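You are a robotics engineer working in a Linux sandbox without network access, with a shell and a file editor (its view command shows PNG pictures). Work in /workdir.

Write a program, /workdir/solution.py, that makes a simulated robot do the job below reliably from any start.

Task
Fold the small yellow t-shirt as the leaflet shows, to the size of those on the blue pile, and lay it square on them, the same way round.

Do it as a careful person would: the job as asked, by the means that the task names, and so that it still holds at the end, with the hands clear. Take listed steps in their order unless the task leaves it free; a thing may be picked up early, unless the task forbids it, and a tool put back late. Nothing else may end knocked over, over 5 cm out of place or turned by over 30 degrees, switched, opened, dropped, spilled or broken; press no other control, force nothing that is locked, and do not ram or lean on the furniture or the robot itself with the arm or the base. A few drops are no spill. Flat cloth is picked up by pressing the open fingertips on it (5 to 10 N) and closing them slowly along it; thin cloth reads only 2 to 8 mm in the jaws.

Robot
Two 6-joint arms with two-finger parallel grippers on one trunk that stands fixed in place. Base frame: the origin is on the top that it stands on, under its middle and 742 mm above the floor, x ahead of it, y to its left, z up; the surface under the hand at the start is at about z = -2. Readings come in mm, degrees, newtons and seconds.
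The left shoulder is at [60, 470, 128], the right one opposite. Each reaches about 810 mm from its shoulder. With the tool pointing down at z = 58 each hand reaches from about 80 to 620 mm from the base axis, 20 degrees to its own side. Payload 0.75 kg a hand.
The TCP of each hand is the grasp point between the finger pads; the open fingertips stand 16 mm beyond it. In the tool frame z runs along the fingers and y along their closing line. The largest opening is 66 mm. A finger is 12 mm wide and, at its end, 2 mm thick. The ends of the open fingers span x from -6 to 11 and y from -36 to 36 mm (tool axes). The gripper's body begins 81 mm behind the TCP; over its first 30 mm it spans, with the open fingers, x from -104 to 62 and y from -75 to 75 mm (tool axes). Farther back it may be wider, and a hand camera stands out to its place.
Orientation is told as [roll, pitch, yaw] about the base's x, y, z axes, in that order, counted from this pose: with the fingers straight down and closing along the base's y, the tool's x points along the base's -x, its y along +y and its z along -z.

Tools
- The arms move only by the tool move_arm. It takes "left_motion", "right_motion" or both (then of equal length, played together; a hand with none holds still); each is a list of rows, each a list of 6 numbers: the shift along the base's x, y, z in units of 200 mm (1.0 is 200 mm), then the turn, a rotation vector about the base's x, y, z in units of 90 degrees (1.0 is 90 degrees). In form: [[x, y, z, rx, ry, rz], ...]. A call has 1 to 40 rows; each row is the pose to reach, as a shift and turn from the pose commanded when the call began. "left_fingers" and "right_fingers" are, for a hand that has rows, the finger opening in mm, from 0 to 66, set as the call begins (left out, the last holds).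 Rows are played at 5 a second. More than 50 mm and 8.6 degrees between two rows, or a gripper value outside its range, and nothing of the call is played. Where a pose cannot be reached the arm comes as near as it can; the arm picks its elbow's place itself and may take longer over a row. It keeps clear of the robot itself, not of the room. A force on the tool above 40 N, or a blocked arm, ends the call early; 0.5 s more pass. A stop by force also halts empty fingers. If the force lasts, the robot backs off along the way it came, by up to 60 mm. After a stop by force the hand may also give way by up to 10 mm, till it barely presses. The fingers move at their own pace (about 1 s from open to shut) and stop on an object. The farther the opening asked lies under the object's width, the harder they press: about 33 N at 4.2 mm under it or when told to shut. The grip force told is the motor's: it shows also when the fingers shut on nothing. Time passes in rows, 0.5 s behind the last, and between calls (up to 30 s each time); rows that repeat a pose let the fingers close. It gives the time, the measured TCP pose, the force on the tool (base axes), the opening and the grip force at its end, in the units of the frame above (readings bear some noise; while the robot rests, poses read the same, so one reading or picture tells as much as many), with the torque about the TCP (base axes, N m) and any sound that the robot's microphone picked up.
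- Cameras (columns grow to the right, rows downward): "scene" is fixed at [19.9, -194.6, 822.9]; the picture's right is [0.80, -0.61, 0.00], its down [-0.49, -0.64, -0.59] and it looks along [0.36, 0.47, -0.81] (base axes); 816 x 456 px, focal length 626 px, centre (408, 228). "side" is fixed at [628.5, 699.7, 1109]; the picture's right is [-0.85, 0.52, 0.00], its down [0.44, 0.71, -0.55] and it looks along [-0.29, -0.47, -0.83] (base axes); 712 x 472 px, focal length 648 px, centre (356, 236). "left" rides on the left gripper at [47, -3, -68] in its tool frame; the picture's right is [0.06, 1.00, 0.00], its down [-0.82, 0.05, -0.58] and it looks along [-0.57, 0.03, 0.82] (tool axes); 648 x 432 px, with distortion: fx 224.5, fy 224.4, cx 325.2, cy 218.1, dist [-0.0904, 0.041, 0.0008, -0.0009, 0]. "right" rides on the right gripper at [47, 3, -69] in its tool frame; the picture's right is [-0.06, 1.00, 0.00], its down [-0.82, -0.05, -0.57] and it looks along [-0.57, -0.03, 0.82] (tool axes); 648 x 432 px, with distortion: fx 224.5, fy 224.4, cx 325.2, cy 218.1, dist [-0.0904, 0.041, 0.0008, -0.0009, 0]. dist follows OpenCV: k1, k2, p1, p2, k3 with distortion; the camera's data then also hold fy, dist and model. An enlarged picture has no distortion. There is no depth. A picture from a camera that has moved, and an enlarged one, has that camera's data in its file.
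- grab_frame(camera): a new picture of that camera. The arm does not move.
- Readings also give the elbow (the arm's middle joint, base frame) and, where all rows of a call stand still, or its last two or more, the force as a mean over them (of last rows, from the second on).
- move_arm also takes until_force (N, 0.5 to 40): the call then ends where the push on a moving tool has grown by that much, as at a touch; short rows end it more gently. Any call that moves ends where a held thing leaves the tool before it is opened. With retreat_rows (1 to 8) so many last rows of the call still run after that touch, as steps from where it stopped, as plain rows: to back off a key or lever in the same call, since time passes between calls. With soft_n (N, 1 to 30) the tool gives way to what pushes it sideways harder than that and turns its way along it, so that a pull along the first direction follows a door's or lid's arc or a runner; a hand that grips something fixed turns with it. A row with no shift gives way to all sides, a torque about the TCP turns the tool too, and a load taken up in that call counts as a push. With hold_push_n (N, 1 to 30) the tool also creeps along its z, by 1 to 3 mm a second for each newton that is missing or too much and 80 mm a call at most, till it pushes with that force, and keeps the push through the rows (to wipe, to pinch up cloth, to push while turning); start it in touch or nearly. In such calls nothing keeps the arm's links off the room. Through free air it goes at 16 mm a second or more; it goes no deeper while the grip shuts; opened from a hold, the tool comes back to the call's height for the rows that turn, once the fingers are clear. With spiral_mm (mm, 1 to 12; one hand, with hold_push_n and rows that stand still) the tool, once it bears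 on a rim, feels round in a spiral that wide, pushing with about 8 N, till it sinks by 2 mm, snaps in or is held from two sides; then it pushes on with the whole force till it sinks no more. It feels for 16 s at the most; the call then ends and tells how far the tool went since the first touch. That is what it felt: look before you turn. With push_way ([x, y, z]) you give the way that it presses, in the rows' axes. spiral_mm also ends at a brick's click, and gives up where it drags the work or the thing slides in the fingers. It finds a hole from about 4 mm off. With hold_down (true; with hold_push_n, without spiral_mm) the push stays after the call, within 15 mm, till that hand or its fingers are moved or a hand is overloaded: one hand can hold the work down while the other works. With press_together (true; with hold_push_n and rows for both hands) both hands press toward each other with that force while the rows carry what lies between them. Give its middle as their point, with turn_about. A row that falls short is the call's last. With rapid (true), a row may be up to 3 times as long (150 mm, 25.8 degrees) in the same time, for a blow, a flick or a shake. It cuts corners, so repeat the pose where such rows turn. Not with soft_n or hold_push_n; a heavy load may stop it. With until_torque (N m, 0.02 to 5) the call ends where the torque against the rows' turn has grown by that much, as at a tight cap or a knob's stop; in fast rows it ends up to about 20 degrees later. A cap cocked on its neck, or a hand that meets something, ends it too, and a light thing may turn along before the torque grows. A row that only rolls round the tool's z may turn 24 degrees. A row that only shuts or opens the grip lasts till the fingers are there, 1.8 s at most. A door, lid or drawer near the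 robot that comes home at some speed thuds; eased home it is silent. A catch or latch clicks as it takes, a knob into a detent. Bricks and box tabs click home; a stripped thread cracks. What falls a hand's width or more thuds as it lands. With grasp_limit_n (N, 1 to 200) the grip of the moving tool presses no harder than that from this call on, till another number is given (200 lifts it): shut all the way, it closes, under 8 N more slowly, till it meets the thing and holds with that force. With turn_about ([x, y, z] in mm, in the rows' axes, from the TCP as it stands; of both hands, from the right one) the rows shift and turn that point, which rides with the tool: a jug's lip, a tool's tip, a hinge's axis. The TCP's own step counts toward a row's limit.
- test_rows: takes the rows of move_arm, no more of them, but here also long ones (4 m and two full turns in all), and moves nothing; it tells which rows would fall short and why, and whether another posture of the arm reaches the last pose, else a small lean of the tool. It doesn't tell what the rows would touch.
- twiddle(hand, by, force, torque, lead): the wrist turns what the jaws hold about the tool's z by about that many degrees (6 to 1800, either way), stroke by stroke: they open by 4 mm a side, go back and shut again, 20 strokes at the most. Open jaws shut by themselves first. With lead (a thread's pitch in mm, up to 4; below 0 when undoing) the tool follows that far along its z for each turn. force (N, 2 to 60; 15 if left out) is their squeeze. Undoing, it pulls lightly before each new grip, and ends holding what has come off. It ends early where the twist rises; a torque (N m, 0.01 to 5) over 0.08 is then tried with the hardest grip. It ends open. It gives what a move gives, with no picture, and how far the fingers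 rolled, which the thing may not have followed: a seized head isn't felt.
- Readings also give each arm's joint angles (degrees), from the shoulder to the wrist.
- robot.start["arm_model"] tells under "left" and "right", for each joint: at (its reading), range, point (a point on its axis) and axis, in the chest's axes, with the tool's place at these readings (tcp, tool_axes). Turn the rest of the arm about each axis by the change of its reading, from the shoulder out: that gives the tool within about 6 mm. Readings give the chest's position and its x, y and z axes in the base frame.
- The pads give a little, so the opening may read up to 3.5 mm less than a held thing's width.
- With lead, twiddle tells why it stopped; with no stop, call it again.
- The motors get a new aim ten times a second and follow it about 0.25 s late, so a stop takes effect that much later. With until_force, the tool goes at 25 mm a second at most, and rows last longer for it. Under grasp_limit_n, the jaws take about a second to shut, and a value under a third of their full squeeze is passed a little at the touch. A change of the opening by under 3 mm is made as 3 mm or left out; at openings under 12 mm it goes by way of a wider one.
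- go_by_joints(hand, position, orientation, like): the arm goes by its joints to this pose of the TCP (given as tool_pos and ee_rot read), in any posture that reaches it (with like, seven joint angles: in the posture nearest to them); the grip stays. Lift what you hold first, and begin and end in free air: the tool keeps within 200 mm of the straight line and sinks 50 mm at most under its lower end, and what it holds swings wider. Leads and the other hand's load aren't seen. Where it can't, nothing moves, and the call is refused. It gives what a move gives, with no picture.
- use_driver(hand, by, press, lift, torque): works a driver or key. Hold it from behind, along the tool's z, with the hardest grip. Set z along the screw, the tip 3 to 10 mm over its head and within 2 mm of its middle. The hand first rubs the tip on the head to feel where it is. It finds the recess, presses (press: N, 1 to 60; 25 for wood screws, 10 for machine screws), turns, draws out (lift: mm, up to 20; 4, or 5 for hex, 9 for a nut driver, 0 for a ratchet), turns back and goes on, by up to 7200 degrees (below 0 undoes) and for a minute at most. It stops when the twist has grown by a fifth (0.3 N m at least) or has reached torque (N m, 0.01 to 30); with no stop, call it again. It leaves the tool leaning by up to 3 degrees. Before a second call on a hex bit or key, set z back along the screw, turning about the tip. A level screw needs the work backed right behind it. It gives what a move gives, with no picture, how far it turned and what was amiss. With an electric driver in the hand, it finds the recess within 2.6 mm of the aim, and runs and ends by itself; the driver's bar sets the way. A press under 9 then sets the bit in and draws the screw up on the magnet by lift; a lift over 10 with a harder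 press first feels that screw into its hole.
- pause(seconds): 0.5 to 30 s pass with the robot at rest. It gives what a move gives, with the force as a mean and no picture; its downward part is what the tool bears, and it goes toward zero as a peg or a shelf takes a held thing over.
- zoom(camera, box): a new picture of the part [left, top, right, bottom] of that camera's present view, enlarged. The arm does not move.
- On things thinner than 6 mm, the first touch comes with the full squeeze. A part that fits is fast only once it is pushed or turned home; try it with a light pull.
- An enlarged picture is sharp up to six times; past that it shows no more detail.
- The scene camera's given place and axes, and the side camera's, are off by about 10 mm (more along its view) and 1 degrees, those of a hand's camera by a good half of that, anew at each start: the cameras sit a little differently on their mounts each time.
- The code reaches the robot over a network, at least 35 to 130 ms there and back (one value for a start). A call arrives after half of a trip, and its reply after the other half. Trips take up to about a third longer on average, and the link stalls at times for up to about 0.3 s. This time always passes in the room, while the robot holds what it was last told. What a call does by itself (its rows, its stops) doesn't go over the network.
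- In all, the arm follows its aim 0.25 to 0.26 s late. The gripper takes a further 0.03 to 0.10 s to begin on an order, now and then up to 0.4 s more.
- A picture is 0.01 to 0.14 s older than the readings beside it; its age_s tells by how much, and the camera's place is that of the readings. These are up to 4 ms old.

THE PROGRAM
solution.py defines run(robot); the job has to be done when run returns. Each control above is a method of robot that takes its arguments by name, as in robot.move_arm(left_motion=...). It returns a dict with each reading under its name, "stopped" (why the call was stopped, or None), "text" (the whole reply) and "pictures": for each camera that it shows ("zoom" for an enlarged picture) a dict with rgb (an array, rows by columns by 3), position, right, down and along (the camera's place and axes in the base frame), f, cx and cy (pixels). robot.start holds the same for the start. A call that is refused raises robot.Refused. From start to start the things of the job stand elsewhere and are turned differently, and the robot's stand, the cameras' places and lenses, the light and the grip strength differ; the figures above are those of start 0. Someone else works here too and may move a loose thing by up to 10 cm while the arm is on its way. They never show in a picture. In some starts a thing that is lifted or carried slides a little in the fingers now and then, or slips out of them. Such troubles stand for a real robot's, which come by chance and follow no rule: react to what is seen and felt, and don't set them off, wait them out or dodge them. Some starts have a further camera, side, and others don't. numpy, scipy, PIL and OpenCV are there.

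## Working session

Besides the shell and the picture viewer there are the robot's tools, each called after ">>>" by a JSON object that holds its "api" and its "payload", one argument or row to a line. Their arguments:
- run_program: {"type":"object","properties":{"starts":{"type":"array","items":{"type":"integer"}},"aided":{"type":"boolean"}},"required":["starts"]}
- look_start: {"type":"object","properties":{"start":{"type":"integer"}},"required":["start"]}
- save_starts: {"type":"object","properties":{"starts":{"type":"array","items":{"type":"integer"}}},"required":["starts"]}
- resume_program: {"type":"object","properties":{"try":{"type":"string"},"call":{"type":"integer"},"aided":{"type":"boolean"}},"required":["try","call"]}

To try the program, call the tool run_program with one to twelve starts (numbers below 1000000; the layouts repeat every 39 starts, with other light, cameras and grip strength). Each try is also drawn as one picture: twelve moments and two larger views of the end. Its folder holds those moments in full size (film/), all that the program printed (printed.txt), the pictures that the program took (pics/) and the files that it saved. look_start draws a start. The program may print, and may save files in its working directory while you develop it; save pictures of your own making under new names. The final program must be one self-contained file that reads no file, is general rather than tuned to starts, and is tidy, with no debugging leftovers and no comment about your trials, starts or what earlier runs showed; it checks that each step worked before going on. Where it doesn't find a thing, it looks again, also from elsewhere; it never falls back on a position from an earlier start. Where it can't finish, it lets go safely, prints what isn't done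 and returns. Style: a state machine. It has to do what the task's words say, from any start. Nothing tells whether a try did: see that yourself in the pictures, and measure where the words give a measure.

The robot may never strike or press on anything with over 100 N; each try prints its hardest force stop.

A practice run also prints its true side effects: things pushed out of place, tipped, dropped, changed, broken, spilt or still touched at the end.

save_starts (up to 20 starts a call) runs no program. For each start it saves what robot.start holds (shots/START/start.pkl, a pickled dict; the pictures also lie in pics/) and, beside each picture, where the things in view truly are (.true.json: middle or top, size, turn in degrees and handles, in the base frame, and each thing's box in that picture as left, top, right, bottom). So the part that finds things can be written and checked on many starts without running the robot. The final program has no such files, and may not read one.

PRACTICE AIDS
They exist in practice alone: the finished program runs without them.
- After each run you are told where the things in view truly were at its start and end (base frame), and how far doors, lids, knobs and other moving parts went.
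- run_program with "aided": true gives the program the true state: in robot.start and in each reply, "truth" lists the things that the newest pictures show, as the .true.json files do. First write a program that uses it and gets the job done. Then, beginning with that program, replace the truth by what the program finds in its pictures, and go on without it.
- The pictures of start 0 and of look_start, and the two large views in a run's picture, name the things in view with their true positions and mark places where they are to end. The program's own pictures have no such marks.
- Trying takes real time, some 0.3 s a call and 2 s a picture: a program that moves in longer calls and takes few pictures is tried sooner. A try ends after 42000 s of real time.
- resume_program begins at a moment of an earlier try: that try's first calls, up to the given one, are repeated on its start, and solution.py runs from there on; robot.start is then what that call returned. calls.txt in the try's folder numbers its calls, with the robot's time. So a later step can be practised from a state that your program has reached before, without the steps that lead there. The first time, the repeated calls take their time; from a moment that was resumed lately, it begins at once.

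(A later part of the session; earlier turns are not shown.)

```bash
cd /workdir && cat src/70_hands.py src/75_places.py chain.py exp/lay.py
```

```text
# ---------------------------------------------------------------- what the hands can do

def shifted(hand, q, shift):
    """The joints that move the fingertips by this much; at a joint's limit the tool turns a little."""
    point, axes = forward(hand, q)
    exact = inverse(hand, point + shift, axes)
    if ((exact > JOINT_LOW) & (exact < JOINT_HIGH)).all() and abs(exact - q).max() < 1:
        return exact

    def misfit(x):
        reached, turned = forward(hand, x)
        return np.r_[reached - point - shift, 30 * turn_between(axes, turned), 10 * (x - q)]

    return least_squares(misfit, np.clip(q, JOINT_LOW, JOINT_HIGH), bounds=(JOINT_LOW, JOINT_HIGH), max_nfev=15).x


def parked(hand):
    return inverse(hand, np.array([280, SIDE[hand] * 420, 260.0]), tool_axes(-SIDE[hand] * 0.3))


def looking(hand, target, distance, yaw):
    """Joints with which the hand's camera has the target in the middle of its clear view."""
    for lean in sorted(np.arange(-30, 60, 3) * DEG, key=abs):
        axes = tool_axes(yaw, lean, azimuth(hand, target))
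        q = inverse(hand, target - axes @ ([47, 0, -84] + distance * np.array([-0.14, 0, 0.99])), axes)
        if joint_room(q) > 0.08:
            return q
    raise NoWay("the camera cannot be brought there")


def give(hand, point):
    """How far the soft arm has to aim beyond a surface to press on it with about 8 N."""
    return norm(point[:2] - SHOULDER[hand][:2]) / 48


def between(first, last, count):
    return np.linspace(first, last, count + 1)[1:]


class Hands:
    """Travels, looks, pinches cloth, carries it and lets it go."""

    def __init__(self, robot):
        self.arms, self.planner = Arms(robot), Planner()
        self.holding, self.level, self.fingers, self.white = set(), {}, {}, {}

    def joints(self):
        return {hand: self.arms.joints(hand) for hand in HANDS}

    def tips(self, hand):
        return self.arms.pose(hand)[0]

    def ridge(self, hand):
        """The bearing of the ridge of cloth between the jaws."""
        return bearing(self.arms.aim(hand)[1][:, 1]) - np.pi / 2

    def go(self, paths, fingers=None, **options):
        """Plays joint paths; returns whether they ended at the force asked for."""
        fault = self.arms.play(paths, fingers, **options)
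        if fault and ("until_force" not in options or "left the tool" in fault or "reach" in fault):
            raise Trouble(fault)
        for hand in self.holding:
            if self.arms.opening(hand) < 0.5:
                raise Trouble("the %s hand holds nothing" % hand)
        return bool(fault)

    def nudge(self, shifts, fingers=None, **options):
        return self.go({hand: [shifted(hand, self.arms.joints(hand), shift)]
                        for hand, shift in shifts.items()}, fingers, **options)

    def travel(self, ways, fingers=None):
        """Takes empty hands through free air to the first joints of their ways, and on along these."""
        start = self.joints()
        paths = self.planner.free_way(start, {**start, **{hand: way[0] for hand, way in ways.items()}})
        self.go({hand: [*paths[hand][1:], *way[1:]] for hand, way in ways.items()}, fingers, step=90)
        for hand in ways:
            self.arms.hangs_free(hand)

    def plan_on(self, ways):
        now = self.joints()
        return self.planner.plan(ways, now, {hand: now[hand] for hand in HANDS if hand not in ways})[0]

    def plan_anew(self, ways, opening):
        return self.planner.plan(ways, {}, {hand: parked(hand) for hand in HANDS if hand not in ways}, opening)

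    def view(self, hand):
        view = self.arms.view(hand)
        view.clear, view.white = ~grown(self.fingers[hand], 4), self.white[hand]
        return view

    def hover(self, postures, opening):
        """Brings hands above these postures, parks an idle one, and gives what each lags by."""
        ways = {hand: [parked(hand)] * 2 for hand in HANDS if hand not in self.holding}
        ways.update({hand: [shifted(hand, q, height * UP) for height in (80, 35)] for hand, q in postures.items()})
        self.travel(ways, dict.fromkeys(postures, opening))
        return {hand: (forward(hand, q)[0] - self.tips(hand)) * [1, 1, 0] for hand, q in postures.items()}

    def press(self, postures, opening):
        """Sets the open fingertips down at these postures till they press with 5 N or a little more."""
        lag = self.hover(postures, opening)
        depth = {hand: give(hand, self.tips(hand)) for hand in postures}
        self.go({hand: [shifted(hand, q, lag[hand] + z * UP) for z in (18, 9, 4, 5 - depth[hand])]
                 for hand, q in postures.items()})
        for _ in range(16):
            light = [hand for hand in postures if self.arms.force(hand)[2] < 5]
            if not light:
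                return
            self.nudge({hand: -0.4 * depth[hand] * UP for hand in light})
        raise Trouble("the fingers feel nothing under them")

    def pinch(self, paths, opening, inward):
        """Pinches up cloth at the beginning of the paths, or farther inward; gives the rest of the paths."""
        empty = list(paths)
        for deeper in (0, 11, 24):
            self.press({hand: shifted(hand, paths[hand][0], at_height(deeper * inward[hand], 0.0))
                        for hand in empty}, opening)
            if self.arms.play({hand: [self.arms.joints(hand)] for hand in empty}, 0, hold_push_n=5):
                self.nudge(dict.fromkeys(empty, 0), 0)
            else:
                for hand in empty:
                    self.arms.pressed(hand, give(hand, self.tips(hand)))
            self.holding |= {hand for hand in empty if self.arms.opening(hand) >= 0.7}
            empty = [hand for hand in empty if hand not in self.holding]
            if not empty:
                return {hand: path[1:] for hand, path in paths.items()}
            self.nudge(dict.fromkeys(empty, 45 * UP))
        self.nudge(dict.fromkeys(paths, 15 * UP))
        self.let_go(paths)
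        raise Trouble("the pinch caught nothing")

    def drag(self, paths, opening):
        """Presses the fingertips on the cloth and keeps them pressed along the paths."""
        self.press({hand: path[0] for hand, path in paths.items()}, opening)
        beyond = {hand: self.arms.aim(hand)[0] - forward(hand, path[0])[0] for hand, path in paths.items()}
        self.go({hand: [shifted(hand, q, beyond[hand]) for q in path[1:]] for hand, path in paths.items()},
                step=14, hold_push_n=2)
        for hand in paths:
            self.arms.pressed(hand, 0.6 * give(hand, self.tips(hand)))
        self.nudge(dict.fromkeys(paths, 70 * UP))

    def settle(self, goals):
        """Makes up for what the soft arms have fallen short of these places by."""
        for _ in range(2):
            misses = {hand: (goal - self.tips(hand)) * [1, 1, 0.5] for hand, goal in goals.items()}
            misses = {hand: miss for hand, miss in misses.items() if norm(miss) > 4}
            if misses:
                self.nudge(misses)

    def let_go(self, hands, opening=30.0):
        self.holding -= set(hands)
        self.nudge(dict.fromkeys(hands, 0), opening)
        self.go({hand: [shifted(hand, self.arms.joints(hand), rise * UP - 6 * self.arms.aim(hand)[1][:, 2])
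                        for rise in (15, 60)] for hand in hands})

    def let_uncurl(self, hands, opening, away):
        """Opens with one finger going up and the other away, so that the doubled edge can spring straight."""
        self.holding -= set(hands)
        self.nudge(dict.fromkeys(hands, 0), 16)
        paths = {}
        for hand in hands:
            jaws = self.arms.aim(hand)[1][:, 1]
            part = opening / 2 * at_height(np.sign(jaws[:2] @ away) * jaws, abs(jaws[2]))
            paths[hand] = [shifted(hand, self.arms.joints(hand), share * part + at_height(on * away, rise))
                           for share, on, rise in ((0.5, 0, 2), (1, 0, 4), (1, 3, 6), (1, 20, 22), (1, 25, 55))]
        self.go(paths, opening)

    def middle(self):
        return (self.tips("left") + self.tips("right"))[:2] / 2

    def gap(self):
        return norm((self.tips("left") - self.tips("right"))[:2])

    def draw_apart(self, postures):
        """Goes toward these postures till the cloth between the hands is taut."""
        for _ in range(3):
            if not self.go({hand: [q] for hand, q in postures.items()}, step=12, until_force=5.5):
                return
            apart = unit(self.tips("left") - self.tips("right"))
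            self.nudge({hand: SIDE[hand] * 6 * apart for hand in HANDS})
            if (self.arms.force("right") - self.arms.force("left")) @ apart > 9:
                return



# ---------------------------------------------------------------- where there is room for the shirt

# A place for the shirt: the frame at the middle of the edge that the hands hold, pointing into the
# cloth, the sign of v on the left hand's side, and how awkward the place is.
Place = namedtuple("Place", "frame left cost")

# What a step needs of the table, in the shirt's frame: points that have to lie free, points that had
# better lie free, pairs of points that the two hands pinch at once, the hands' room around those, and
# how far ahead of the robot's mast they have to be.
Need = namedtuple("Need", "body loose pairs room ahead", defaults=(36, 20))
ROOM = Grid((-200, -700), (700, 700), 4.0)


def both_sides(half):
    half = np.atleast_2d(half)
    return np.r_[half, half * [1, -1]]


def covering(half, side=None):
    """Points on and within this half of a rim, on one side or on both."""
    rim = along_polyline([(half[0][0], 0), *half, (half[-1][0], 0)], 25)
    points = np.concatenate([rim, *(rim[::2] * [1, share] for share in (0.15, 0.45, 0.72))])
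    return points * [1, side] if side else both_sides(points)


def need_of_side(side, other_folded):
    body = np.r_[covering(HALF_BODY, side), covering(HALF_STRIP if other_folded else HALF_BODY, -side)]
    sleeve = along_polyline(SLEEVE, 25) * [1, side]
    return Need(body, sleeve if other_folded else both_sides(sleeve), [np.array([(28, 147), (335, 200)]) * [1, side]])


NEED_OF_HEM = Need(covering(HALF_STRIP), HALF_STRIP, [both_sides((9, 64))], 42, 30)
NEED_OF_PACKET = Need(covering(np.maximum(HALF_STRIP, [205, 0])), HALF_STRIP[1:], [both_sides((400, 64))], 70, 105)


def free_room(boxes, table):
    """For each cell of the room's map, how far it is from where the boxes stand on the table."""
    points = at_height(ROOM.xy, table + 6)
    distance = np.minimum.reduce([box_distance(box, points) for box in boxes])
    return np.maximum(distance, 0) - ROOM.cell * ndimage.distance_transform_edt(distance <= 0)


def short_of(margin, field, points):
    """By how much the room falls short of the margin at the worst point of each set."""
    cells = np.clip((points - ROOM.low) / ROOM.cell + 0.5, 0, np.subtract(ROOM.shape, 1)).astype(int)
    return np.maximum(0, margin - field[cells[..., 0], cells[..., 1]].min(-1))


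def stretch(pairs, near, far):
    """How far pairs of points, for the left and the right hand, lie outside this range from the shoulders."""
    reach = norm(pairs - [SHOULDER[hand][:2] for hand in HANDS])
    return (np.maximum(0, near - reach) + np.maximum(0, reach - far) / 2).sum(-1)


class Places:
    """Weighs the ways in which the shirt could lie on the table."""

    def __init__(self, planner, far_edge):
        plates = [box for box in ROBOT_PARTS if box.half[2] < 20]
        hard = [box for box in ROBOT_PARTS if box.half[2] >= 20] + [planner.things["leaflet"]]
        self.hard = free_room(hard, planner.table)
        self.tall = np.minimum.reduce([self.hard, free_room([planner.things["pile"]], planner.table),
                                       ROOM.xy[..., 0] + 80])
        self.low = np.minimum(free_room(plates, planner.table), -far_edge.local(ROOM.xy)[..., 0])

    def awkward(self, need, origins, angle):
        """How badly the need is met with the shirt's frame at each of these origins."""
        body, loose, *pairs = (origins[:, None] + Frame((0, 0), angle).place(points)
                               for points in (need.body, need.loose, *need.pairs))
        cost = ((short_of(20, self.tall, body) / 14) ** 2 + (short_of(10, self.tall, loose) / 25) ** 2
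                + (short_of(0, self.low, body) / 50) ** 2)
        for pair in pairs:
            cost += ((short_of(30, self.tall, pair) / 12) ** 2 + (short_of(need.room, self.hard, pair) / 12) ** 2
                     + (short_of(35, self.low, pair) / 20) ** 2 + (short_of(need.ahead, ROOM.xy[..., 0], pair) / 20) ** 2
                     + (np.minimum(stretch(pair, 240, 610), stretch(pair[:, ::-1], 240, 610)) / 28) ** 2)
        return cost

    def best(self, need, held, track, track_room, angles):
        """Places from good to bad to lay the shirt at, holding it high at one point and low along a track."""
        places, origins = [], Grid((0, -280), (530, 290), 12.0).xy.reshape(-1, 2)
        for angle in angles * DEG:
            turned, cost = Frame((0, 0), angle), self.awkward(need, origins, angle)
            for left in [left for left in (1, -1) if left * turned.across[1] > -0.01]:
                high, *lows = (origins[:, None] + turned.place(both_sides(point)[::left]) for point in (held, *track))
                total = (cost + 0.5 * turned.across[0] ** 2 + (origins[:, 1] / 700) ** 2
                         + (stretch(high, 220, 620) / 35) ** 2 + np.max([
                             (stretch(low, 185, 680) / 12) ** 2 + (short_of(35, self.low, low) / 20) ** 2
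                             + (short_of(30, self.tall, low) / 30) ** 2 + (short_of(track_room, self.hard, low) / 8) ** 2
                             for low in lows], 0))
                places.append(Place(Frame(origins[total.argmin()], angle), left, total.min()))
        return sorted(places, key=lambda place: place.cost)

    def for_rope(self):
        body = covering([(-100, 235), (0, 270), (100, 235)])
        return self.best(Need(body, body[:1], [both_sides((u, 235)) for u in (-40, 40)]),
                         (0, 0), [(0, 235)], 36, np.arange(0, 360, 7.5))

    def for_spread(self, collar_far):
        """The free edge comes to lie on the side where the hem is wanted, with some room for the yoke."""
        loose = both_sides([(0, 255), (65, 210), (-45, 150), (-65, 100), (-85, 50), (-85, 0)])
        return self.best(Need(covering([(-15, 180), (320, 170)]), loose, [both_sides((270, 148))]),
                         (300, 235), [(5, 235), (45, 235), (85, 235)], 70, np.arange(-45, 46, 5) + 180 * collar_far)

    def for_flat(self, collar_far, pile_left):
        need = need_of_side(1 if collar_far == pile_left else -1, False)
        return self.best(need._replace(pairs=[*need.pairs, both_sides((8, 145))]), (SHIRT_LENGTH, 145), [(8, 145)], 0,
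                         np.arange(-30, 31, 5) + 180 * (not collar_far))

    def better(self, frame, need, worth):
        """The frame to draw the shirt to for the next step, or None if that gains less than it is worth."""
        shifts = Grid((-160, -240), (161, 241), 8.0).xy.reshape(-1, 2)
        middle, cloth = need.body.mean(0), np.r_[need.body, need.loose]
        rubbing = short_of(8, self.tall, frame.place(cloth))
        best = (self.awkward(need, frame.origin[None], frame.angle)[0] - worth, None)
        for twist in np.arange(-30, 31, 5) * DEG:
            turned = Frame(frame.place(middle), frame.angle + twist)
            half_way = shifts[:, None] / 2 + Frame(turned.origin, frame.angle + twist / 2).place(cloth - middle)
            origins = turned.place(-middle) + shifts
            cost = (self.awkward(need, origins, turned.angle) + norm(shifts) / 200 + abs(twist)
                    + (np.maximum(0, abs(twist) - norm(shifts) / 300) / 0.08) ** 2
                    + (max(0, abs(turned.along[1]) - 0.45) / 0.15) ** 2
                    + (np.maximum(0, short_of(8, self.tall, half_way) - rubbing) / 8) ** 2)
            best = min(best, (cost.min(), Frame(origins[cost.argmin()], turned.angle)), key=lambda found: found[0])
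        return best[1]
# plans the chain spread..carry in each layout with drawn outlines, no pictures
import sys; _a=sys.argv[1:]; __name__='y'; exec(open('exp/lay.py').read()); import traceback as tb
def note(*a): pass
exec(open('exp/par.py').read()); Rot=Rotation
st=pickle.load(open('shots/0/start.pkl','rb')); sym=lambda T:np.r_[np.array(T),np.array(T)[::-1]*[1,-1]]
HF=np.array([(0,155),(245,155),(243,205),(318,252),(375,155),(425,50)]); H2=HALF_STRIP
class R:
    class Refused(Exception): pass
    start=st
    def __init__(s): s.o=dict(st,pictures={}); s.lim=0
    def move_arm(s,**kw):
        o=s.o=dict(s.o); o['stopped']=None
        for h in HANDS:
            if h+'_motion' in kw:
                p0=np.array(o[h+'_tool_pos']); r0=Rot.from_euler('xyz',o[h+'_ee_rot'],degrees=True)
                for r in np.array(kw[h+'_motion'])[-1:]:
                    o[h+'_tool_pos']=list(p0+200*r[:3]); o[h+'_ee_rot']=list((Rot.from_rotvec(r[3:]*np.pi/2)*r0).as_euler('xyz',degrees=True))
                P=read_pose(o,h)[0]; o[h+'_ft_force']=[0,0,12*(P[2]<s.job.ground(h,P))]
                if h+'_fingers' in kw: o[h+'_gripper_width']=max(3,kw[h+'_fingers'])
        return o
Arms.pressed=lambda *a:None
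class C(Par):
    def look(s,*a): s.sight=Sight(Outline(MAP,MAP.fill(s.f.place(s.shape))),None,None); return s.sight.cloth
    def snap(s): s.tools.append([s.arms.pose(h)[1] for h in HANDS])
    def snap2(s): pass
    def look_at_pile(s): pass
    def make_way(s,*a):
        r=Job.make_way(s,*a)
        if r: s.f=Frame(s.hem.origin+rng.normal(0,5,2),s.hem.angle+rng.normal(0,.03)); s.out+=' >(%d %d %d)'%(*s.f.origin,s.f.angle/DEG)
        return r
    def fold_over(s,p,c,f):
        Job.fold_over(s,p,c,f); s.out+=' F%d'%len(p)
        if f is s.HEM_FOLD: s.shape=sym([(208,90),(408,90),(425,50)])
        else: s.half[np.sign(s.f.local(c.origin)[1])]=H2; s.shape=np.r_[s.half[1],s.half[-1][::-1]*[1,-1]]
def make(n):
    pile,leaf,l2,P,room=setup(n,500); r=R(); j=r.job=C(r); j.planner.things=P.things; j.pile,j.pile_top,j.leaflet=pile,35,l2; j.hands.level=dict.fromkeys(HANDS,0.); j.out=''; j.tools=[]
    j.far_edge=Frame((600 if leaf else 455,0),0); j.choose_places(); old=j.hands.plan_anew
    j.arms.play({h:[parked(h)] for h in HANDS}); return j
def one(n):
    global rng; rng=np.random.default_rng(n)
    if scene(n%39)[0] is None: return
    j=make(n%39); g=j.places['spread'][0].frame; j.hem=j.f=Frame(g.place((300,0)),g.angle+np.pi); j.shape=sym([(0,155),(240,155),(300,245)]); j.look(); t=time.time()
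    try:
        j.smooth_yoke(); j.shape=sym(HF); j.half={1:HF,-1:HF}; j.look(); j.hem=j.f; s=j.fold_side
        while s!=j.check_pile: s=s()
        j.out+=' '+' '.join('['+' '.join('%d/%d/%d'%(np.arcsin(T[k][:2,2]@fr.across*np.sign(fr.across[1]))/DEG,np.arctan2(T[k][:2,2]@j.pile.frame.along,-T[k][2,2])/DEG,np.arcsin(T[k][:2,1]@fr.across)/DEG) for T,fr in zip(j.tools,[j.f,j.pile.frame,j.pile.frame]))+']' for k in(0,1))
    except Trouble as e: j.out+=' !! %s %s'%(e,[f.name for f in tb.extract_tb(e.__traceback__)][1:])
    print(n,'%.0fs'%(time.time()-t),j.out,flush=True)
if _a:
    import multiprocessing as mp
    ns=list(range(39)) if _a==['all'] else list(map(int,_a)); k=int(__import__('os').fork()>0)
    for n in ns[k::2]: one(n)
    if k: __import__('os').wait()
# draws the layouts with the chosen places
import sys; sys.path.insert(0,'.'); 
_n=__name__; __name__='x'; exec(open('exp/t6.py').read())
G=Grid((-150,-480),(650,560),4.3); ims=[]
def poly(im,P,c,closed=True): cv2.polylines(im,[np.int32(G.pixel(P)*8)],closed,c,1,cv2.LINE_AA,3)
HF=np.array([(0,155),(245,155),(220,205),(300,250),(360,155),(428,50)]); SH=np.r_[HF,HF[::-1]*[1,-1]]
def setup(s,back=505):
    pile,leaf=scene(s); P=Planner(); P.things['pile']=pile_box(pile,0,40)
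    l2=leaf and (Frame((back,leaf.origin[1]),0) if leaf.place([(0,210),(0,-210)])[:,0].min()<back-10 else leaf)
    P.things['leaflet']=leaflet_box(l2,0) if leaf else Box(np.array([-300, 0, 120]), np.eye(3), (200, 400, 150))
    return pile,leaf,l2,P,Places(P,Frame((600 if leaf else 455,0),0))
if _n=='__main__':
  for s in range(39):
    if scene(s)[0] is None: continue
    pile,leaf,l2,P,R=setup(s); cf=pile.frame.along[0]<0
    im=np.full((*G.shape,3),255,np.uint8); im[ROOM.sample(R.low,G.xy)<=0]=190; im[ROOM.sample(R.tall,G.xy)<=0]=120
    poly(im,pile.frame.place([(0,89),(195,89),(218,0),(195,-89),(0,-89)]),(255,0,0))
    if leaf: poly(im,leaf.place([(0,210),(0,-210)]),(200,0,200))
    g=R.for_spread(cf)[0]; poly(im,g.frame.place([(0,245),(310,155),(310,-155),(0,-245)]),(0,0,255)); t=f'{s} {g.cost:.1f}'
    f=Frame(g.frame.place((300,0)),g.frame.angle+np.pi); side=np.sign(f.local(pile.frame.origin)[1]); H=HALF_STRIP
    for need,shape,col in ((need_of_side(side,False),SH,(0,160,0)),(need_of_side(-side,True),np.r_[HF,H[::-1]*[1,-1]]*[1,-side],(0,150,255)),(need_of_strip(0,9,40),np.r_[H,H[::-1]*[1,-1]],(200,200,0)),(need_of_strip(205,395,75),np.maximum(np.r_[H,H[::-1]*[1,-1]],[205,-999]),(0,0,0))):
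        b=R.better(f,need); f=b or f; t+=' %s%.1f'%('>'*bool(b),R.awkward(need,f.origin[None],f.angle)[0])
        if b or shape is SH: poly(im,f.place(shape),col)
    im=np.ascontiguousarray(im[::-1,::-1]); cv2.putText(im,t,(2,12),0,.45,(0,0,200),1); im[-1]=im[:,-1]=0; ims.append(im)
  while len(ims)%8: ims.append(ims[0]*0)
  cv2.imwrite('v/a.png',np.vstack([np.hstack(ims[i:i+8]) for i in range(0,len(ims),8)]))
```

```bash
cd /workdir && cat src/10_head.py src/45_plan.py src/50_arms.py src/60_cloth.py
```

```text
"""Folds the yellow t-shirt as the leaflet shows and lays it on the blue pile.

Lengths are in mm and in the base frame, angles in radians unless a name says otherwise.
A pose is a pair (point between the fingertips, tool axes as columns).
"""
import itertools
from collections import namedtuple

import cv2
import numpy as np
from scipy import ndimage
from scipy.optimize import least_squares
from scipy.spatial.transform import Rotation
from scipy.stats import theilslopes

HANDS = ("left", "right")
OTHER = {"left": "right", "right": "left"}
SIDE = {"left": 1.0, "right": -1.0}
UP = np.array([0.0, 0.0, 1.0])
DEG = np.pi / 180


# ---------------------------------------------------------------- small geometry

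def norm(v):
    return np.linalg.norm(v, axis=-1)


def unit(v):
    v = np.asarray(v, float)
    return v / (norm(v)[..., None] + 1e-12)


def heading(angle):
    return np.array([np.cos(angle), np.sin(angle)])


def bearing(v):
    return np.arctan2(v[1], v[0])


def normal(v):
    return np.array([-v[1], v[0]])


def wrap(angle):
    return (angle + np.pi) % (2 * np.pi) - np.pi


def at_height(xy, z):
    xy = np.asarray(xy, float)[..., :2]
    return np.concatenate([xy, np.broadcast_to(z, xy.shape[:-1])[..., None]], -1)


def turn(vector):
    return Rotation.from_rotvec(vector).as_matrix()


def turn_between(first, second):
    return Rotation.from_matrix(second @ np.swapaxes(first, -1, -2)).as_rotvec()



# ---------------------------------------------------------------- planning the hands' ways

class Trouble(Exception):
    """A step did not go as planned."""


class NoWay(Trouble):
    """The arms cannot do this without leaving their reach or touching something."""


Box = namedtuple("Box", "middle axes half")
ROBOT_PARTS = [Box(np.array([0, 0, 40.0]), spin(2, angle), (48, 22, 50))
               for angle in np.arange(4) * np.pi / 4]
ROBOT_PARTS += [Box(np.array([-307, 0, 403.0]), spin(1, -0.29), (232, 36, 400))]
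ROBOT_PARTS += [Box(np.array([0, 472 * side, 0]), np.eye(3), (160, 110, 18)) for side in (1, -1)]
ROBOT_PARTS += [Box(np.array([0, 472 * side, 0]), np.eye(3), (135, 88, 160)) for side in (1, -1)]
OFF_SHOULDER = np.array([135] * 2 + [110] * 4 + [97] * 8 + [0] * 5)

# A stop on a hand's way: the fingertips' place, the yaw wanted there (up to half turns), how much
# that yaw matters, whether both fingertips have to touch, the lean wanted (a level vector), and the
# slope of what they touch (a level vector, uphill).
Stop = namedtuple("Stop", "point yaw strict level lean slope", defaults=(1.0, False, (0.0, 0.0), (0.0, 0.0)))

# The tool's attitudes to choose from: its turn from the yaw wanted, its cant about the jaws' closing
# line, and its pitch about the ridge of cloth between them.
TURNS, CANTS, PITCHES = DEG * np.array(list(itertools.product(
    range(0, 360, 15), (-95, -80, -66, -54, -44, -36, -28, -20, -10, 0, 10, 20, 28, 36, 44, 54, 66, 80, 95),
    (-75, -51, -34, -17, 0, 17, 34, 51, 75)))).T
ATTITUDES = spin(2, TURNS) @ spin(0, PITCHES) @ spin(1, -CANTS) @ FINGERS_DOWN


def box_distance(box, points):
    outside = abs((points - box.middle) @ box.axes) - box.half
    return norm(np.maximum(outside, 0)) + np.minimum(outside.max(-1), 0)


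def joint_room(q):
    """How far the joints are from their limits, and the elbow from sticking out over the robot's side."""
    elbow_in = 0.2 + np.sin(q[..., 1]) * abs(np.sin(q[..., 0]))
    return np.minimum(np.minimum(q - JOINT_LOW, JOINT_HIGH - q).min(-1), elbow_in)


def crowding(gap):
    return np.maximum(0, 1 - gap / 22) ** 2 + 50 * (gap < 2)


def leaning_in(stop, other):
    """Hands that work close together point toward each other, to keep their bodies apart."""
    toward = (other.point - stop.point)[:2]
    return stop._replace(lean=stop.lean + 0.35 * unit(toward) * (norm(toward) < 190))


class Planner:
    """Chooses the tools' axes along the fingertips' ways, clear of the room and of each other."""

    def __init__(self):
        self.table, self.things = 0.0, {}

    def clearance(self, hand, balls):
        balls, radii = balls[..., :-4, :], RADII[:-4]
        soft = balls[..., 2] - self.table + 8
        hard = norm(balls - SHOULDER[hand]) - OFF_SHOULDER
        low, high = balls.reshape(-1, 3).min(0), balls.reshape(-1, 3).max(0)
        for name, box in [*enumerate(ROBOT_PARTS), *self.things.items()]:
            if box_distance(box, (low + high) / 2) > norm(high - low) / 2 + 70:
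                continue
            if name == "pile":
                soft = np.minimum(soft, box_distance(box, balls))
            else:
                hard = np.minimum(hard, box_distance(box, balls))
        soft[..., :2] += 25
        return (np.minimum(soft, hard) - radii).min(-1)

    def choices(self, hand, stop, opening, most=220):
        """The joints, balls, costs and twists of the best postures at a stop."""
        axes = turn(at_height(-normal(stop.slope), 0.0)) @ spin(2, stop.yaw) @ ATTITUDES
        q = inverse(hand, stop.point, axes)
        room = joint_room(q)
        if stop.level:
            above = inverse(hand, stop.point + 50 * UP, axes)
            usable = (PITCHES == 0) & (abs(CANTS) < 45 * DEG) & (abs(above - q).max(-1) < 0.8)
            room = np.where(usable, np.minimum(room, joint_room(above)), -1)
        ridge = heading(stop.yaw + TURNS)
        cost = (stop.strict * (wrap(2 * TURNS) / 2) ** 2 + 0.6 * (CANTS - stop.lean @ ridge) ** 2
                + 0.6 * max(1, stop.strict) * (PITCHES - stop.lean @ normal(ridge)) ** 2
                + np.maximum(0, 1 - room / 0.12) ** 2 + 0.03 * q[:, 3] ** 2)
        best = np.flatnonzero(room > 0)
        best = best[np.argsort(cost[best])[:4 * most]]
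        if len(best) == 0:
            raise NoWay("out of the %s hand's reach" % hand)
        balls = body(hand, q[best], opening)
        cost = cost[best] + crowding(self.clearance(hand, balls))
        kept = np.argsort(cost)[:most]
        twist = 0.6 * stop.strict * CANTS + 12 * (np.cos(TURNS + 0.01) < 0)
        return q[best[kept]], balls[kept], cost[kept], twist[best[kept]]

    @staticmethod
    def cheapest(choices, others, start):
        """The cost, joints and balls of the smoothest cheap chain through the choices."""
        total, before, trail = np.zeros(1), None if start is None else start[None], []
        for k, (q, balls, cost, twist) in enumerate(choices):
            if others is not None:
                cost = cost + crowding(gap_between(balls, others[k]))
            change = total[None] + (0 if before is None else ((q[:, None] - before) ** 2).sum(-1) ** 1.5)
            if k:
                change = change + abs(twist[:, None] - choices[k - 1][3])
            trail.append(np.broadcast_to(change.argmin(1), len(q)))
            total, before = cost + change.min(1), q
        picks = [total.argmin()]
        for back in trail[:0:-1]:
            picks.insert(0, back[picks[0]])
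        return total.min(), *(np.array([c[part][k] for c, k in zip(choices, picks)]) for part in (0, 1))

    def plan(self, ways, starts, standing, opening=40.0):
        """Joint paths through the stops of one or both hands, and their cost for each stop.

        starts holds the joints of hands that go on from where they are; standing those of a hand at rest.
        """
        if len(ways) == 2:
            ways = {hand: [leaning_in(*pair) for pair in zip(way, ways[OTHER[hand]])] for hand, way in ways.items()}
        choices = {hand: [self.choices(hand, stop, opening) for stop in way] for hand, way in ways.items()}
        best = (np.inf, None)
        for first in ways:
            second, count = OTHER[first], len(ways[first])
            others = [body(second, standing[second], OPEN)] * count if second in standing else None
            paths, costs = {}, {}
            for hand in [first, second, first] if second in ways else [first]:
                costs[hand], paths[hand], others = self.cheapest(choices[hand], others, starts.get(hand))
            best = min(best, (sum(costs.values()), paths), key=lambda found: found[0])
        if best[0] > 50 + count or count > 1 and self.gaps(
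                {**{hand: np.array([q] * count) for hand, q in standing.items()}, **best[1]}, opening, 0).min() < -9:
            raise NoWay("no room for the hands")
        return best[1], best[0] / count

    def gaps(self, paths, opening, sag):
        """The least gaps along the paths: between the arms, and between each arm and the room."""
        balls = {hand: body(hand, np.linspace(path[:-1], path[1:], 10), opening) for hand, path in paths.items()}
        return np.array([gap_between(*balls.values()).min()]
                        + [self.clearance(hand, balls[hand] - sag * UP).min() for hand in HANDS])

    def free_way(self, start, end):
        """Joint paths for both hands from start to end on which they touch nothing."""
        def gaps(paths):
            return self.gaps(paths, OPEN, 25)

        def raised(q):
            return np.r_[q[0], max(q[1] - 0.35, -1.0), q[2:]]

        def drawn_in(q):
            return np.r_[q[0], -0.6, 1.7, q[3:]]

        def swung_ahead(q):
            return raised(np.r_[0.6 * q[0], q[1:]])

        def detours(a, b):
            if a is b:
                return [[a] * 4]
            return [np.linspace(a, b, 4), [a, raised(a), raised(b), b], [a, a, a, b], [a, b, b, b],
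                    [a, drawn_in(a), drawn_in(b), b], [a, swung_ahead(a), swung_ahead(b), b]]

        wanted = np.minimum(14, np.minimum(*(gaps({hand: np.array([q[hand]] * 2) for hand in HANDS})
                                             for q in (start, end))) - 3)
        options = sorted(itertools.product(*(enumerate(detours(start[hand], end[hand])) for hand in HANDS)),
                         key=lambda pair: pair[0][0] + pair[1][0])
        chance = np.random.default_rng(0)
        for scatter, pair in itertools.product(np.linspace(0, 0.4, 12), options):
            paths = {hand: np.array(path) for hand, (_, path) in zip(HANDS, pair)}
            for hand, path in paths.items():
                if scatter and start[hand] is not end[hand]:
                    via = path[1:3] + chance.normal(0, scatter, (2, 6))
                    path[1:3] = np.where(joint_room(via)[:, None] > 0, via, path[1:3])
            if (gaps(paths) >= wanted).all():
                return paths
        raise NoWay("no free way")

# ---------------------------------------------------------------- moving the arms

def in_rows(paths, step, swing):
    """Poses along the hands' joint paths of equal length, no farther apart than step and swing."""
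    rows = {hand: [] for hand in paths}
    for k in range(1, max(map(len, paths.values()))):
        for count in itertools.count(2):
            parts = {hand: forward(hand, np.linspace(path[k - 1], path[k], count))
                     for hand, path in paths.items()}
            if all(norm(np.diff(points, axis=0)).max() <= step
                   and norm(turn_between(axes[:-1], axes[1:])).max() <= swing
                   for points, axes in parts.values()):
                break
        for hand, (points, axes) in parts.items():
            rows[hand] += zip(points[1:], axes[1:])
    return rows


class Arms:
    """Moves the hands to true poses, allowing for the offsets of the joints' readings."""

    def __init__(self, robot):
        self.robot, self.reply = robot, robot.start
        self.errors = {hand: np.zeros(len(ERROR_SPREAD)) for hand in HANDS}
        self.command = {hand: read_pose(self.reply, hand) for hand in HANDS}
        self.doubt = dict.fromkeys(HANDS, 0.2)

    def joints(self, hand):
        return inverse(hand, *self.command[hand]) + self.errors[hand][:6]

    def aim(self, hand):
        return forward(hand, self.joints(hand))

    def pose(self, hand):
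        return forward(hand, inverse(hand, *read_pose(self.reply, hand)) + self.errors[hand][:6])

    def force(self, hand):
        return np.array(self.reply[hand + "_ft_force"])

    def opening(self, hand):
        return self.reply[hand + "_gripper_width"]

    def play(self, paths, fingers=None, step=45.0, **options):
        """Plays a joint path for each hand named; returns None, or why it ended early."""
        rapid = step > 48
        paths = {hand: np.array([self.joints(hand), *path]) - self.errors[hand][:6]
                 for hand, path in paths.items()}
        rows = in_rows(paths, step, (20 if rapid else 8.3) * DEG)
        if rapid:
            options["rapid"] = True
        for hand in rows:
            width = fingers.get(hand) if isinstance(fingers, dict) else fingers
            if width is not None:
                options[hand + "_fingers"] = float(width)
        for begin in range(0, max(map(len, rows.values())), 40):
            for hand, path in rows.items():
                point, axes = self.command[hand]
                options[hand + "_motion"] = [
                    np.r_[(p - point - TCP_TO_TIP * (a - axes)[:, 2]) / 200,
                          turn_between(axes, a) / (90 * DEG)].tolist()
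                    for p, a in path[begin:begin + 40]]
            self.reply = self.robot.move_arm(**options)
            fault, short = self.reply["stopped"], "out of reach" in self.reply["text"]
            for hand, path in rows.items():
                wanted, reached = path[:begin + 40][-1], read_pose(self.reply, hand)
                astray = norm(reached[0] - wanted[0]) > (30 if short else 50)
                self.command[hand] = wanted
                if short or astray or self.reply["stopped"]:
                    self.command[hand], self.doubt[hand] = reached, 2.0
                if astray:
                    fault = fault or "the %s hand did not get there" % hand
            if fault:
                return fault
        return None

    def pressed(self, hand, depth):
        """After the hand has crept to a force: its command lies about this far beyond where it stands."""
        point, axes = self.command[hand]
        beyond = (point - read_pose(self.reply, hand)[0]) @ axes[:, 2]
        self.command[hand] = point + (depth - beyond) * axes[:, 2], axes
        self.doubt[hand] += 0.8

    def hangs_free(self, hand):
        """In free air the hand stands about where its command is, which tells how far that has crept."""
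        point, axes = self.command[hand]
        self.doubt[hand] = share = self.doubt[hand] / (1 + self.doubt[hand])
        self.command[hand] = point + share * (read_pose(self.reply, hand)[0] - point), axes

    def view(self, hand):
        view = View(hand, self.robot.grab_frame(camera=hand)["pictures"][hand], self.reply)
        view.correct(self.errors[hand])
        return view



# ---------------------------------------------------------------- the shirt's shape

# The flat shirt in its own frame: u runs from the hem to the collar, v across from the middle.
HALF_HEM, SHIRT_LENGTH = 155.0, 425.0
HALF_BODY = np.array([(0, HALF_HEM), (375, HALF_HEM), (SHIRT_LENGTH, 50)])
HALF_STRIP = np.array([(0, 90), (408, 90), (SHIRT_LENGTH, 50)])
SLEEVE = np.array([(245, HALF_HEM), (243, 205), (318, 252), (375, HALF_HEM)])


class Frame:
    """A place and a direction on the table."""

    def __init__(self, origin, angle):
        self.origin, self.angle = np.array(origin, float), angle
        self.along, self.across = heading(angle), normal(heading(angle))

    def place(self, local):
        return self.origin + np.asarray(local, float) @ [self.along, self.across]

    def local(self, xy):
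        return (np.asarray(xy)[..., :2] - self.origin) @ np.transpose([self.along, self.across])


def along_polyline(corners, step):
    corners = np.asarray(corners, float)
    return np.concatenate([np.linspace(a, b, 1 + int(norm(a - b) / step), endpoint=False)
                           for a, b in zip(corners, corners[1:])])


class Outline:
    """What a thing covers of the table."""

    def __init__(self, grid, mask):
        self.grid, self.mask = grid, mask
        self.points = grid.xy[mask]
        self.area = len(self.points) * grid.cell ** 2
        inside, outside = (cv2.distanceTransform(np.uint8(part), cv2.DIST_L2, 5) for part in (mask, ~mask))
        self.field = cv2.GaussianBlur(inside - outside - (mask - 0.5), (0, 0), 1) * grid.cell
        contour = max(cv2.findContours(np.uint8(mask), cv2.RETR_EXTERNAL, cv2.CHAIN_APPROX_NONE)[0], key=len)
        self.rim = grid.place(contour[:, 0])
        self.bends = grid.place(cv2.approxPolyDP(contour, 7 / grid.cell, True)[:, 0])

    def core(self):
        return np.average(self.points, 0, self.field[self.mask] ** 4)

    def depth(self, xy):
        """How far inside the outline these places lie."""
        return self.grid.sample(self.field, xy)

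    def inward(self, tip, reach=40):
        """The way into the cloth from a place on its rim, and the share of the cloth around that place."""
        near = self.points[norm(self.points - tip) < reach]
        return unit(near.mean(0) - tip), len(near) * self.grid.cell ** 2 / (np.pi * reach ** 2)

    def farthest(self, way, around, reach):
        near = self.rim[norm(self.rim - around) < max(reach, norm(self.rim - around).min() + 5)]
        return near[np.argmax(near @ way)]

    def inside(self, near, inset):
        """The place this far inside the rim, where the rim is nearest."""
        edge = self.rim[norm(self.rim - near).argmin()]
        return edge + inset * self.inward(edge, 20)[0]

    def tips(self):
        """The outline's corners, each with the share of cloth around it."""
        shares = [self.inward(bend)[1] for bend in self.bends]
        return [(bend, share) for bend, share in zip(self.bends, shares) if share < 0.43]

    def fit(self, frame, rim, stiffness=10.0):
        """Moves the frame so that these points of its own, a little sheared or widened, lie on the rim.

        Gives the frame and the points' depths.
        """
        def misfit(x):
            bent = rim + np.outer(rim[:, 1], x[3:]) / HALF_HEM
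            return np.r_[self.depth(Frame(frame.origin + x[:2], frame.angle + x[2] / 200).place(bent)),
                         np.tile(x[3:], 20) * stiffness / 10]
        x = least_squares(misfit, np.zeros(5), loss="cauchy", f_scale=3, max_nfev=30).x
        return Frame(frame.origin + x[:2], frame.angle + x[2] / 200), misfit(x)[:len(rim)]


def find_hem(cloth):
    """The frame of the straight end that looks most like the hem, and how well it does (0 to 1)."""
    sides = [along_polyline([(5, side * HALF_HEM), (125, side * HALF_HEM)], 10) for side in (1, -1)]
    end = along_polyline([(0, 5 - HALF_HEM), (0, HALF_HEM)], 10)
    best = (None, 0.0)
    for (a, _), (b, _) in itertools.permutations(cloth.tips(), 2):
        frame = Frame((a + b) / 2, bearing(normal(b - a)))
        if not 250 < norm(a - b) < 345 or cloth.depth(frame.place((80, 0))) < 30:
            continue
        frame, depths = cloth.fit(frame, np.concatenate([*sides, end]), 1.0)
        parts = np.split(np.exp(-(depths / 10) ** 2), [len(sides[0]), 2 * len(sides[0])])
        u, v = frame.local(cloth.rim).T
        beyond = np.maximum(-u, abs(v) - HALF_HEM)[u < 125].max(initial=0)
        likeness = np.prod([part.mean() for part in parts]) ** (1 / 3) * np.exp(-(beyond / 55) ** 4)
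        best = max(best, (frame, likeness), key=lambda found: found[1])
    return best


# A folded thing: the frame at the middle of its square end, its size, and how far its outline is off square.
Block = namedtuple("Block", "frame length width bulge dent")


def fit_block(outline, angle):
    """Measures a folded shirt whose collar points about that way."""
    frame = Frame(outline.points.mean(0), angle)
    for _ in range(4):
        u, v = frame.local(outline.rim).T
        band = (u > u.min() + 25) & (u < u.max() - 45) & (abs(v) > 40)
        sides = [band & (v * sign > 0) for sign in (1, -1)]
        if min(side.sum() for side in sides) < 10:
            raise Trouble("it has no straight sides")
        slope = np.mean([theilslopes(v[side][::3], u[side][::3])[0] for side in sides])
        frame = Frame(frame.origin, frame.angle + slope)
    left, right = (np.median(v[side]) for side in sides)
    foot = (u < 0) & (v < left - 20) & (v > right + 20)
    if not foot.any():
        raise Trouble("it has no straight end")
    end = np.median(u[foot])
    beyond = np.maximum.reduce([v - left, right - v, end - u])
    return Block(Frame(frame.place((end, (left + right) / 2)), frame.angle), u.max() - end, left - right,
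                 beyond.max(), -beyond[band | foot].min())
```

```bash
cd /workdir && sed -n 262,295p src/80_job.py && cat fake.py | head -80 && cat st.py summ.py sh.sh crop.py
```

```text
        if self.rounds > MOST_ROUNDS:
            return self.finish
        self.undone, self.folded = "the shirt is not spread out", []
        cloth = self.look()
        self.hem, likeness = find_hem(cloth)
        if self.failures > 1:
            return self.string_out
        if likeness < 0.77 or cloth.area < 85000:
            return self.spread_by_ends if self.far_pairs() else self.string_out
        right_way_round = self.hem.along @ self.pile.frame.along < 0
        if self.print_shows(self.hem.local(cloth.rim)[:, 0].max() - 40) == right_way_round:
            return self.turn_over
        if right_way_round and self.lies_flat():
            return self.assess if self.make_way(need_of_side(self.pile_side(), False), 4.0) else self.fold_side
        return self.spread_by_sleeves if self.steps[-2:] == [self.lay_by_hem] * 2 else self.lay_by_hem

    def lies_flat(self):
        """Whether the shoulders lie where they should, as far as they are on the table."""
        shoulders = self.hem.place(both_sides(along_polyline(HALF_BODY[1:], 15)))
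        over_edge = np.maximum(0, self.far_edge.local(shoulders)[:, 0])
        return (self.sight.cloth.depth(shoulders) + over_edge).min() > -25

    def ground(self, hand, point, reach=8):
        """The height of what cloth lies on around this point: the table, the pile or an arm's foot plate."""
        boxes = [self.planner.things["pile"], *(box for box in ROBOT_PARTS if box.half[2] < 20)]
        return max([self.hands.level[hand], *(box.middle[2] + box.half[2] for box in boxes
                                              if box_distance(box, at_height(point, box.middle[2])) < reach)])

    def on_cloth(self, hand, grasp, strict=1.0, lean=(0.0, 0.0)):
        return Stop(at_height(grasp.point, self.ground(hand, grasp.point)), grasp.ridge, strict, True, lean)

    def pinch(self, paths, opening):
        cloth = self.sight.cloth
        nearest = {hand: cloth.rim[norm(cloth.rim - forward(hand, path[0])[0][:2]).argmin()]
# kinematic dry run of solution.py with drawn shapes: catches plain bugs and reach problems before a slow try
import sys,os,pickle,glob,numpy as np
sys.path.insert(0,'/workdir'); from tr import truth
from scipy.spatial.transform import Rotation as Rot
s=int(sys.argv[1]); os.makedirs(f'/tmp/f_start{s}',exist_ok=True)
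st=pickle.load(open(f'shots/{s%39}/start.pkl','rb')); th=truth(s%39)
src=open('solution.py').read(); os.chdir(f'/tmp/f_start{s}'); open('notes.txt','w'); [os.remove(f) for f in glob.glob('o*')]
G={}; exec(compile(src,'/workdir/solution.py','exec'),G); Frame=G['Frame']; MAP=G['MAP']; DEG=np.pi/180; import cv2
p=([t for t in th if 'blue' in t['name']]+[dict(centre=[40,-210],yaw=-93)])[0]; PF=Frame(p['centre'][:2],p['yaw']*DEG+np.pi/2)
l=([t for t in th if t['name']=='leaflet']+[dict(centre=[-300,0] if PF.origin[1]>0 else [450,20],yaw=-100)])[0]; a=l['yaw']*DEG+np.pi/2; W={'leaf':Frame(np.array(l['centre'][:2])-94*G['heading'](a),a)}
def pts():
    r=np.random.rand(600,2); z=r[:,0]*240+15
    return np.r_[np.c_[W['leaf'].place(np.c_[z*np.tan(28*DEG),r[:,1]*410-205]),z],np.c_[PF.place(r*140-70),z*0+34]]
G['calibrate']=lambda V,F:({h:np.zeros(12) for h in F},pts()); G['points_in_space']=lambda V:pts(); G['middle_of_drawings']=lambda V,f,t:f.local(W['leaf'].origin)[1]+10; G['find_far_edge']=lambda *a:Frame((450,0),0.)
sym=lambda T:np.r_[np.array(T),np.array(T)[::-1]*[1,-1]]
c=[t for t in th if 'yellow' in t['name']]; W['shape']=Frame(c[0]['centre'][:2] if c else(150,130),1.).place([(-90,-80),(-90,80),(60,90),(130,0),(60,-90)]); W['print']=None
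J=G['Job']
def hook(name,f):
    if not hasattr(J,name): return
    old=getattr(J,name)
    def new(self,*a):
        r=old(self,*a); f(self,*a); return r
    new.__name__=name; setattr(J,name,new)
FLAT=sym([(0,155),(245,155),(265,205),(345,215),(360,155),(420,45)])
hook('slide_leaflet',lambda j,g:(W.update(leaf=g),j.set_leaflet(g)))
hook('string_out',lambda j:W.update(shape=j.places['rope'][0].frame.place([(0,250),(70,0),(0,-235),(-70,0)])))
def laid(j,place,ridges,gap,lay):
    f=W['frame']=place.frame; W['half']={1:HF,-1:HF}; W.update(shape=f.place(FLAT if lay.gap<400 else sym([(0,245),(80,200),(60,155),(305,155)])),print=None)
    if lay.gap>400: W['frame']=Frame(f.place((305,0)),f.angle+np.pi)
hook('smooth_yoke',lambda j:W.update(shape=W['frame'].place(sym(HF))))
HF=np.array([(0,155),(245,155),(243,205),(318,252),(375,155),(425,50)]); H1=np.array([(0,90),(245,90),(280,130),(340,125),(360,90),(395,90),(420,45)]); H2=np.array([(0,90),(395,90),(420,45)])
hook('lay_down',laid)
def drawn(j,*x):
    a=j.hem; r=_mw(j,*x); b=j.hem
    W['shape']=b.place(a.local(W['shape'])); W['frame']=Frame(b.place(a.local(W['frame'].origin)),W['frame'].angle+b.angle-a.angle)
    return r
_mw=J.make_way; J.make_way=drawn
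def folded(j,paths,crease,fold):
    f=W['frame']; g=np.sign(f.local(crease.origin)[1])
    if abs(f.local(crease.origin)[0])>100: W['shape']=f.place(sym([(203,90),(395,90),(420,45)])); return
    W['half'][g]=H2; W['shape']=f.place(np.r_[W['half'][1],W['half'][-1][::-1]*[1,-1]])
hook('fold_over',folded)
class R:
    class Refused(Exception): pass
    start=st; o=dict(st,pictures={})
    def move_arm(s,**kw):
        o=s.o=dict(s.o); o['stopped']=None
        for h in('left','right'):
            if h+'_motion' in kw:
                p0=np.array(o[h+'_tool_pos']); r0=Rot.from_euler('xyz',o[h+'_ee_rot'],degrees=True)
                for r in np.array(kw[h+'_motion']):
                    o[h+'_tool_pos']=list(p0+200*r[:3]); o[h+'_ee_rot']=list((Rot.from_rotvec(r[3:]*np.pi/2)*r0).as_euler('xyz',degrees=True))
                    q=G['inverse'](h,*G['read_pose'](o,h))
                    if np.any(q<G['JOINT_LOW']-.04)|np.any(q>G['JOINT_HIGH']+.04): print('limit',round(o['time']),h,np.degrees(q).round())
                P=G['read_pose'](o,h)[0]; onp=(abs(PF.local(P))<[118,100]).all(); o[h+'_ft_force']=[0,0,12*(P[2]<40*onp)]
                n=len(kw[h+'_motion'])
                if h+'_fingers' in kw:
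                    if o[h+'_gripper_width']==3 and onp and kw[h+'_fingers']>3: W.update(shape=PF.place(sym([(-110,90),(90,90),(110,45)])),print=PF.place((0,0)))
                    o[h+'_gripper_width']=max(3,kw[h+'_fingers'])
        o['time']+=.2*n+.6+3*('hold_push_n' in kw); return o
    def grab_frame(s,camera):
        q=st['pictures'].get(camera,st['pictures']['scene']); p=dict(q)
        if camera in('left','right'):
            a,A=G['read_pose'](st,camera); b,B=G['read_pose'](s.o,camera)
            p['position']=b+B@A.T@(q['position']-a)
            for k in('right','down','along'): p[k]=B@A.T@q[k]
            v=G['View'](camera,p,s.o); yy,xx=np.mgrid[:432:2,:648:2]; px=np.c_[xx.ravel(),yy.ravel()]+.5; im=np.zeros((216,324,3),np.uint8)+200
            def paint(poly,z,c): im[MAP.sample(np.float32(MAP.fill(poly)),v.on_level(px,z)).reshape(216,324)>.5]=c
            paint(PF.place(sym([(-109,89),(88,89),(109,45)])),34,(60,100,170)); z=50 if np.abs(W['shape'].mean(0)-PF.origin).max()<60 else 4; paint(W['shape'],z,(200,170,60))
            if W['print'] is not None: paint(W['print']+np.array([(-20,-20),(20,0),(-20,20)]),z,(60,70,120))
            im=im.repeat(2,0).repeat(2,1); im[200:,200:240]=0; im[200:,400:440]=0; p['rgb']=im
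        return dict(pictures={camera:p})
G['Arms'].pressed=lambda *a:None
r=R(); G['run'](r); print(s,s%39,'time',round(r.o['time']))
# st.py RUN START : map crops in one row, scene pictures below
import sys,os,glob,cv2,numpy as np
r,s=sys.argv[1:3]; n=len(glob.glob(f'runs/{r}_start{s}/o*.pkl'))
os.system(f'G=1 T=1 W={os.environ.get("W",480)} O=v/a.png python3 crop.py {r} 5 360 {s}/0-999')
a=cv2.imread('v/a.png'); x0,y0=map(int,os.environ.get('XY','230,170').split(','))
ims=[cv2.resize(cv2.imread(f)[y0:y0+260,x0:x0+390],(600,400),interpolation=cv2.INTER_CUBIC) for f in sorted(glob.glob(f'runs/{r}_start{s}/c*scene.png'))]
while len(ims)%3: ims.append(ims[0]*0)
cv2.imwrite('v/a.png',np.vstack([a]+[np.hstack(ims[i:i+3]) for i in range(0,len(ims),3)]))
import sys,glob,re
for d in sorted(glob.glob(f'runs/{sys.argv[1]}_*')):
    if len(sys.argv)>2 and d.split('start')[-1] not in sys.argv[2:]: continue
    out=[]; n=''
    for l in open(d+'/notes.txt'):
        if l[0]=='#': n=l.split()[0][1:]
        if l.startswith('ROUND'):
            w=l.split(); out.append(f"{int(w[3])//1000}k/{w[5]}{'P' if 'True' in l else ''}>{w[-1][:3].upper() if w[-1].startswith('fold') else w[-1][:3]}")
        elif l.startswith('TROUBLE'): out.append(f'[{n} '+l[8:].split('[')[0].strip()[:62]+']')
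        elif l.startswith(('BLOCK','Trace','NOTE')): out.append('\n    '+n+' '+l.strip()[:150])
    print(d.split('start')[-1],*out)
#!/bin/bash
awk -v a=$3 -v b=$4 '/^#/{n=substr($1,2)+0} n>=a&&n<=b' runs/$1_*$2*/notes.txt | grep -v " pic \|stops so far" | sed 's/  */ /g;s/ rows//;s/[0-9.]*s\/[0-9]* //;s/\[ /[/g;s/, /,/g' | sed "s,array,,g" | grep -v "^ *[~^]\|^ *File\|^places" | cut -c1-140
# crop.py run cols size start/oNNN ... : views cropped about the shirt, 500 mm wide unless W=
import sys,cv2,numpy as np,glob,pickle,os
exec(open('dev.py').read())
run,cols,px=sys.argv[1],int(sys.argv[2]),int(sys.argv[3]); ims=[]; Wd=float(os.environ.get('W',540))
for f in sys.argv[4:]:
  s,ns=f.split('/'); fs=sorted(glob.glob(f'runs/{run}_*{s}*/o*.pkl'))
  if '-' in ns: a,b=map(int,ns.split('-')); fs=[g for g in fs if a<=int(g[-7:-4])<=b]
  elif ns=='last': fs=fs[-1:]
  else: fs=[g for g in fs if int(g[-7:-4]) in map(int,ns.split(','))]
  for g in fs:
    t,im=pickle.load(open(g,'rb')); im=np.float32(im); m=largest_part(grown(is_yellow(im),-2)); P=MAP.xy[m]; c=(P.min(0)+P.max(0))/2
    G=Grid(c-Wd/2,c+Wd/2-1e-3,Wd/px); a=cv2.remap(im,np.float32(MAP.pixel(G.xy)),None,cv2.INTER_LINEAR); a=np.uint8(np.clip(a[...,::-1]*210,0,255)).copy()
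    if t and os.environ.get('T'):
        for k,p in enumerate(t['own_corners']): cv2.circle(a,tuple(np.int_(G.pixel(p)).tolist()),3,[(255,0,0),(255,0,0),(0,0,255),(0,0,255)][k],-1)
    if os.environ.get('G'):
        L=pickle.load(open(os.path.dirname(g)+'/log.pkl','rb'))
        for nm,kw,o in L[int(g[-7:-4]):]:
            if nm=='grab_frame' and kw['camera'] in HANDS: break
            if 'hold_push_n' in kw:
                for h in HANDS:
                    if h+'_motion' in kw:
                        e=pickle.load(open(os.path.dirname(g)+'/cal.pkl','rb'))[0][h]; p,A=forward(h,inverse(h,*read_pose(o,h))+e[:6]); q=np.int_(G.pixel([p+17*A[:,1],p-17*A[:,1]])).tolist()
                        cv2.line(a,q[0],q[1],(0,200,0) if o[h+'_gripper_width']>.7 else (255,0,255),2)
    a=np.ascontiguousarray(a[::-1,::-1][:px,:px]); cv2.putText(a,s+' '+g[-7:-4],(2,12),0,.4,(0,0,255),1); ims.append(a)
while len(ims)%cols: ims.append(ims[0]*0)
cv2.imwrite(os.environ.get('O','v/a.png'),np.vstack([np.hstack(ims[i:i+cols]) for i in range(0,len(ims),cols)]))
```

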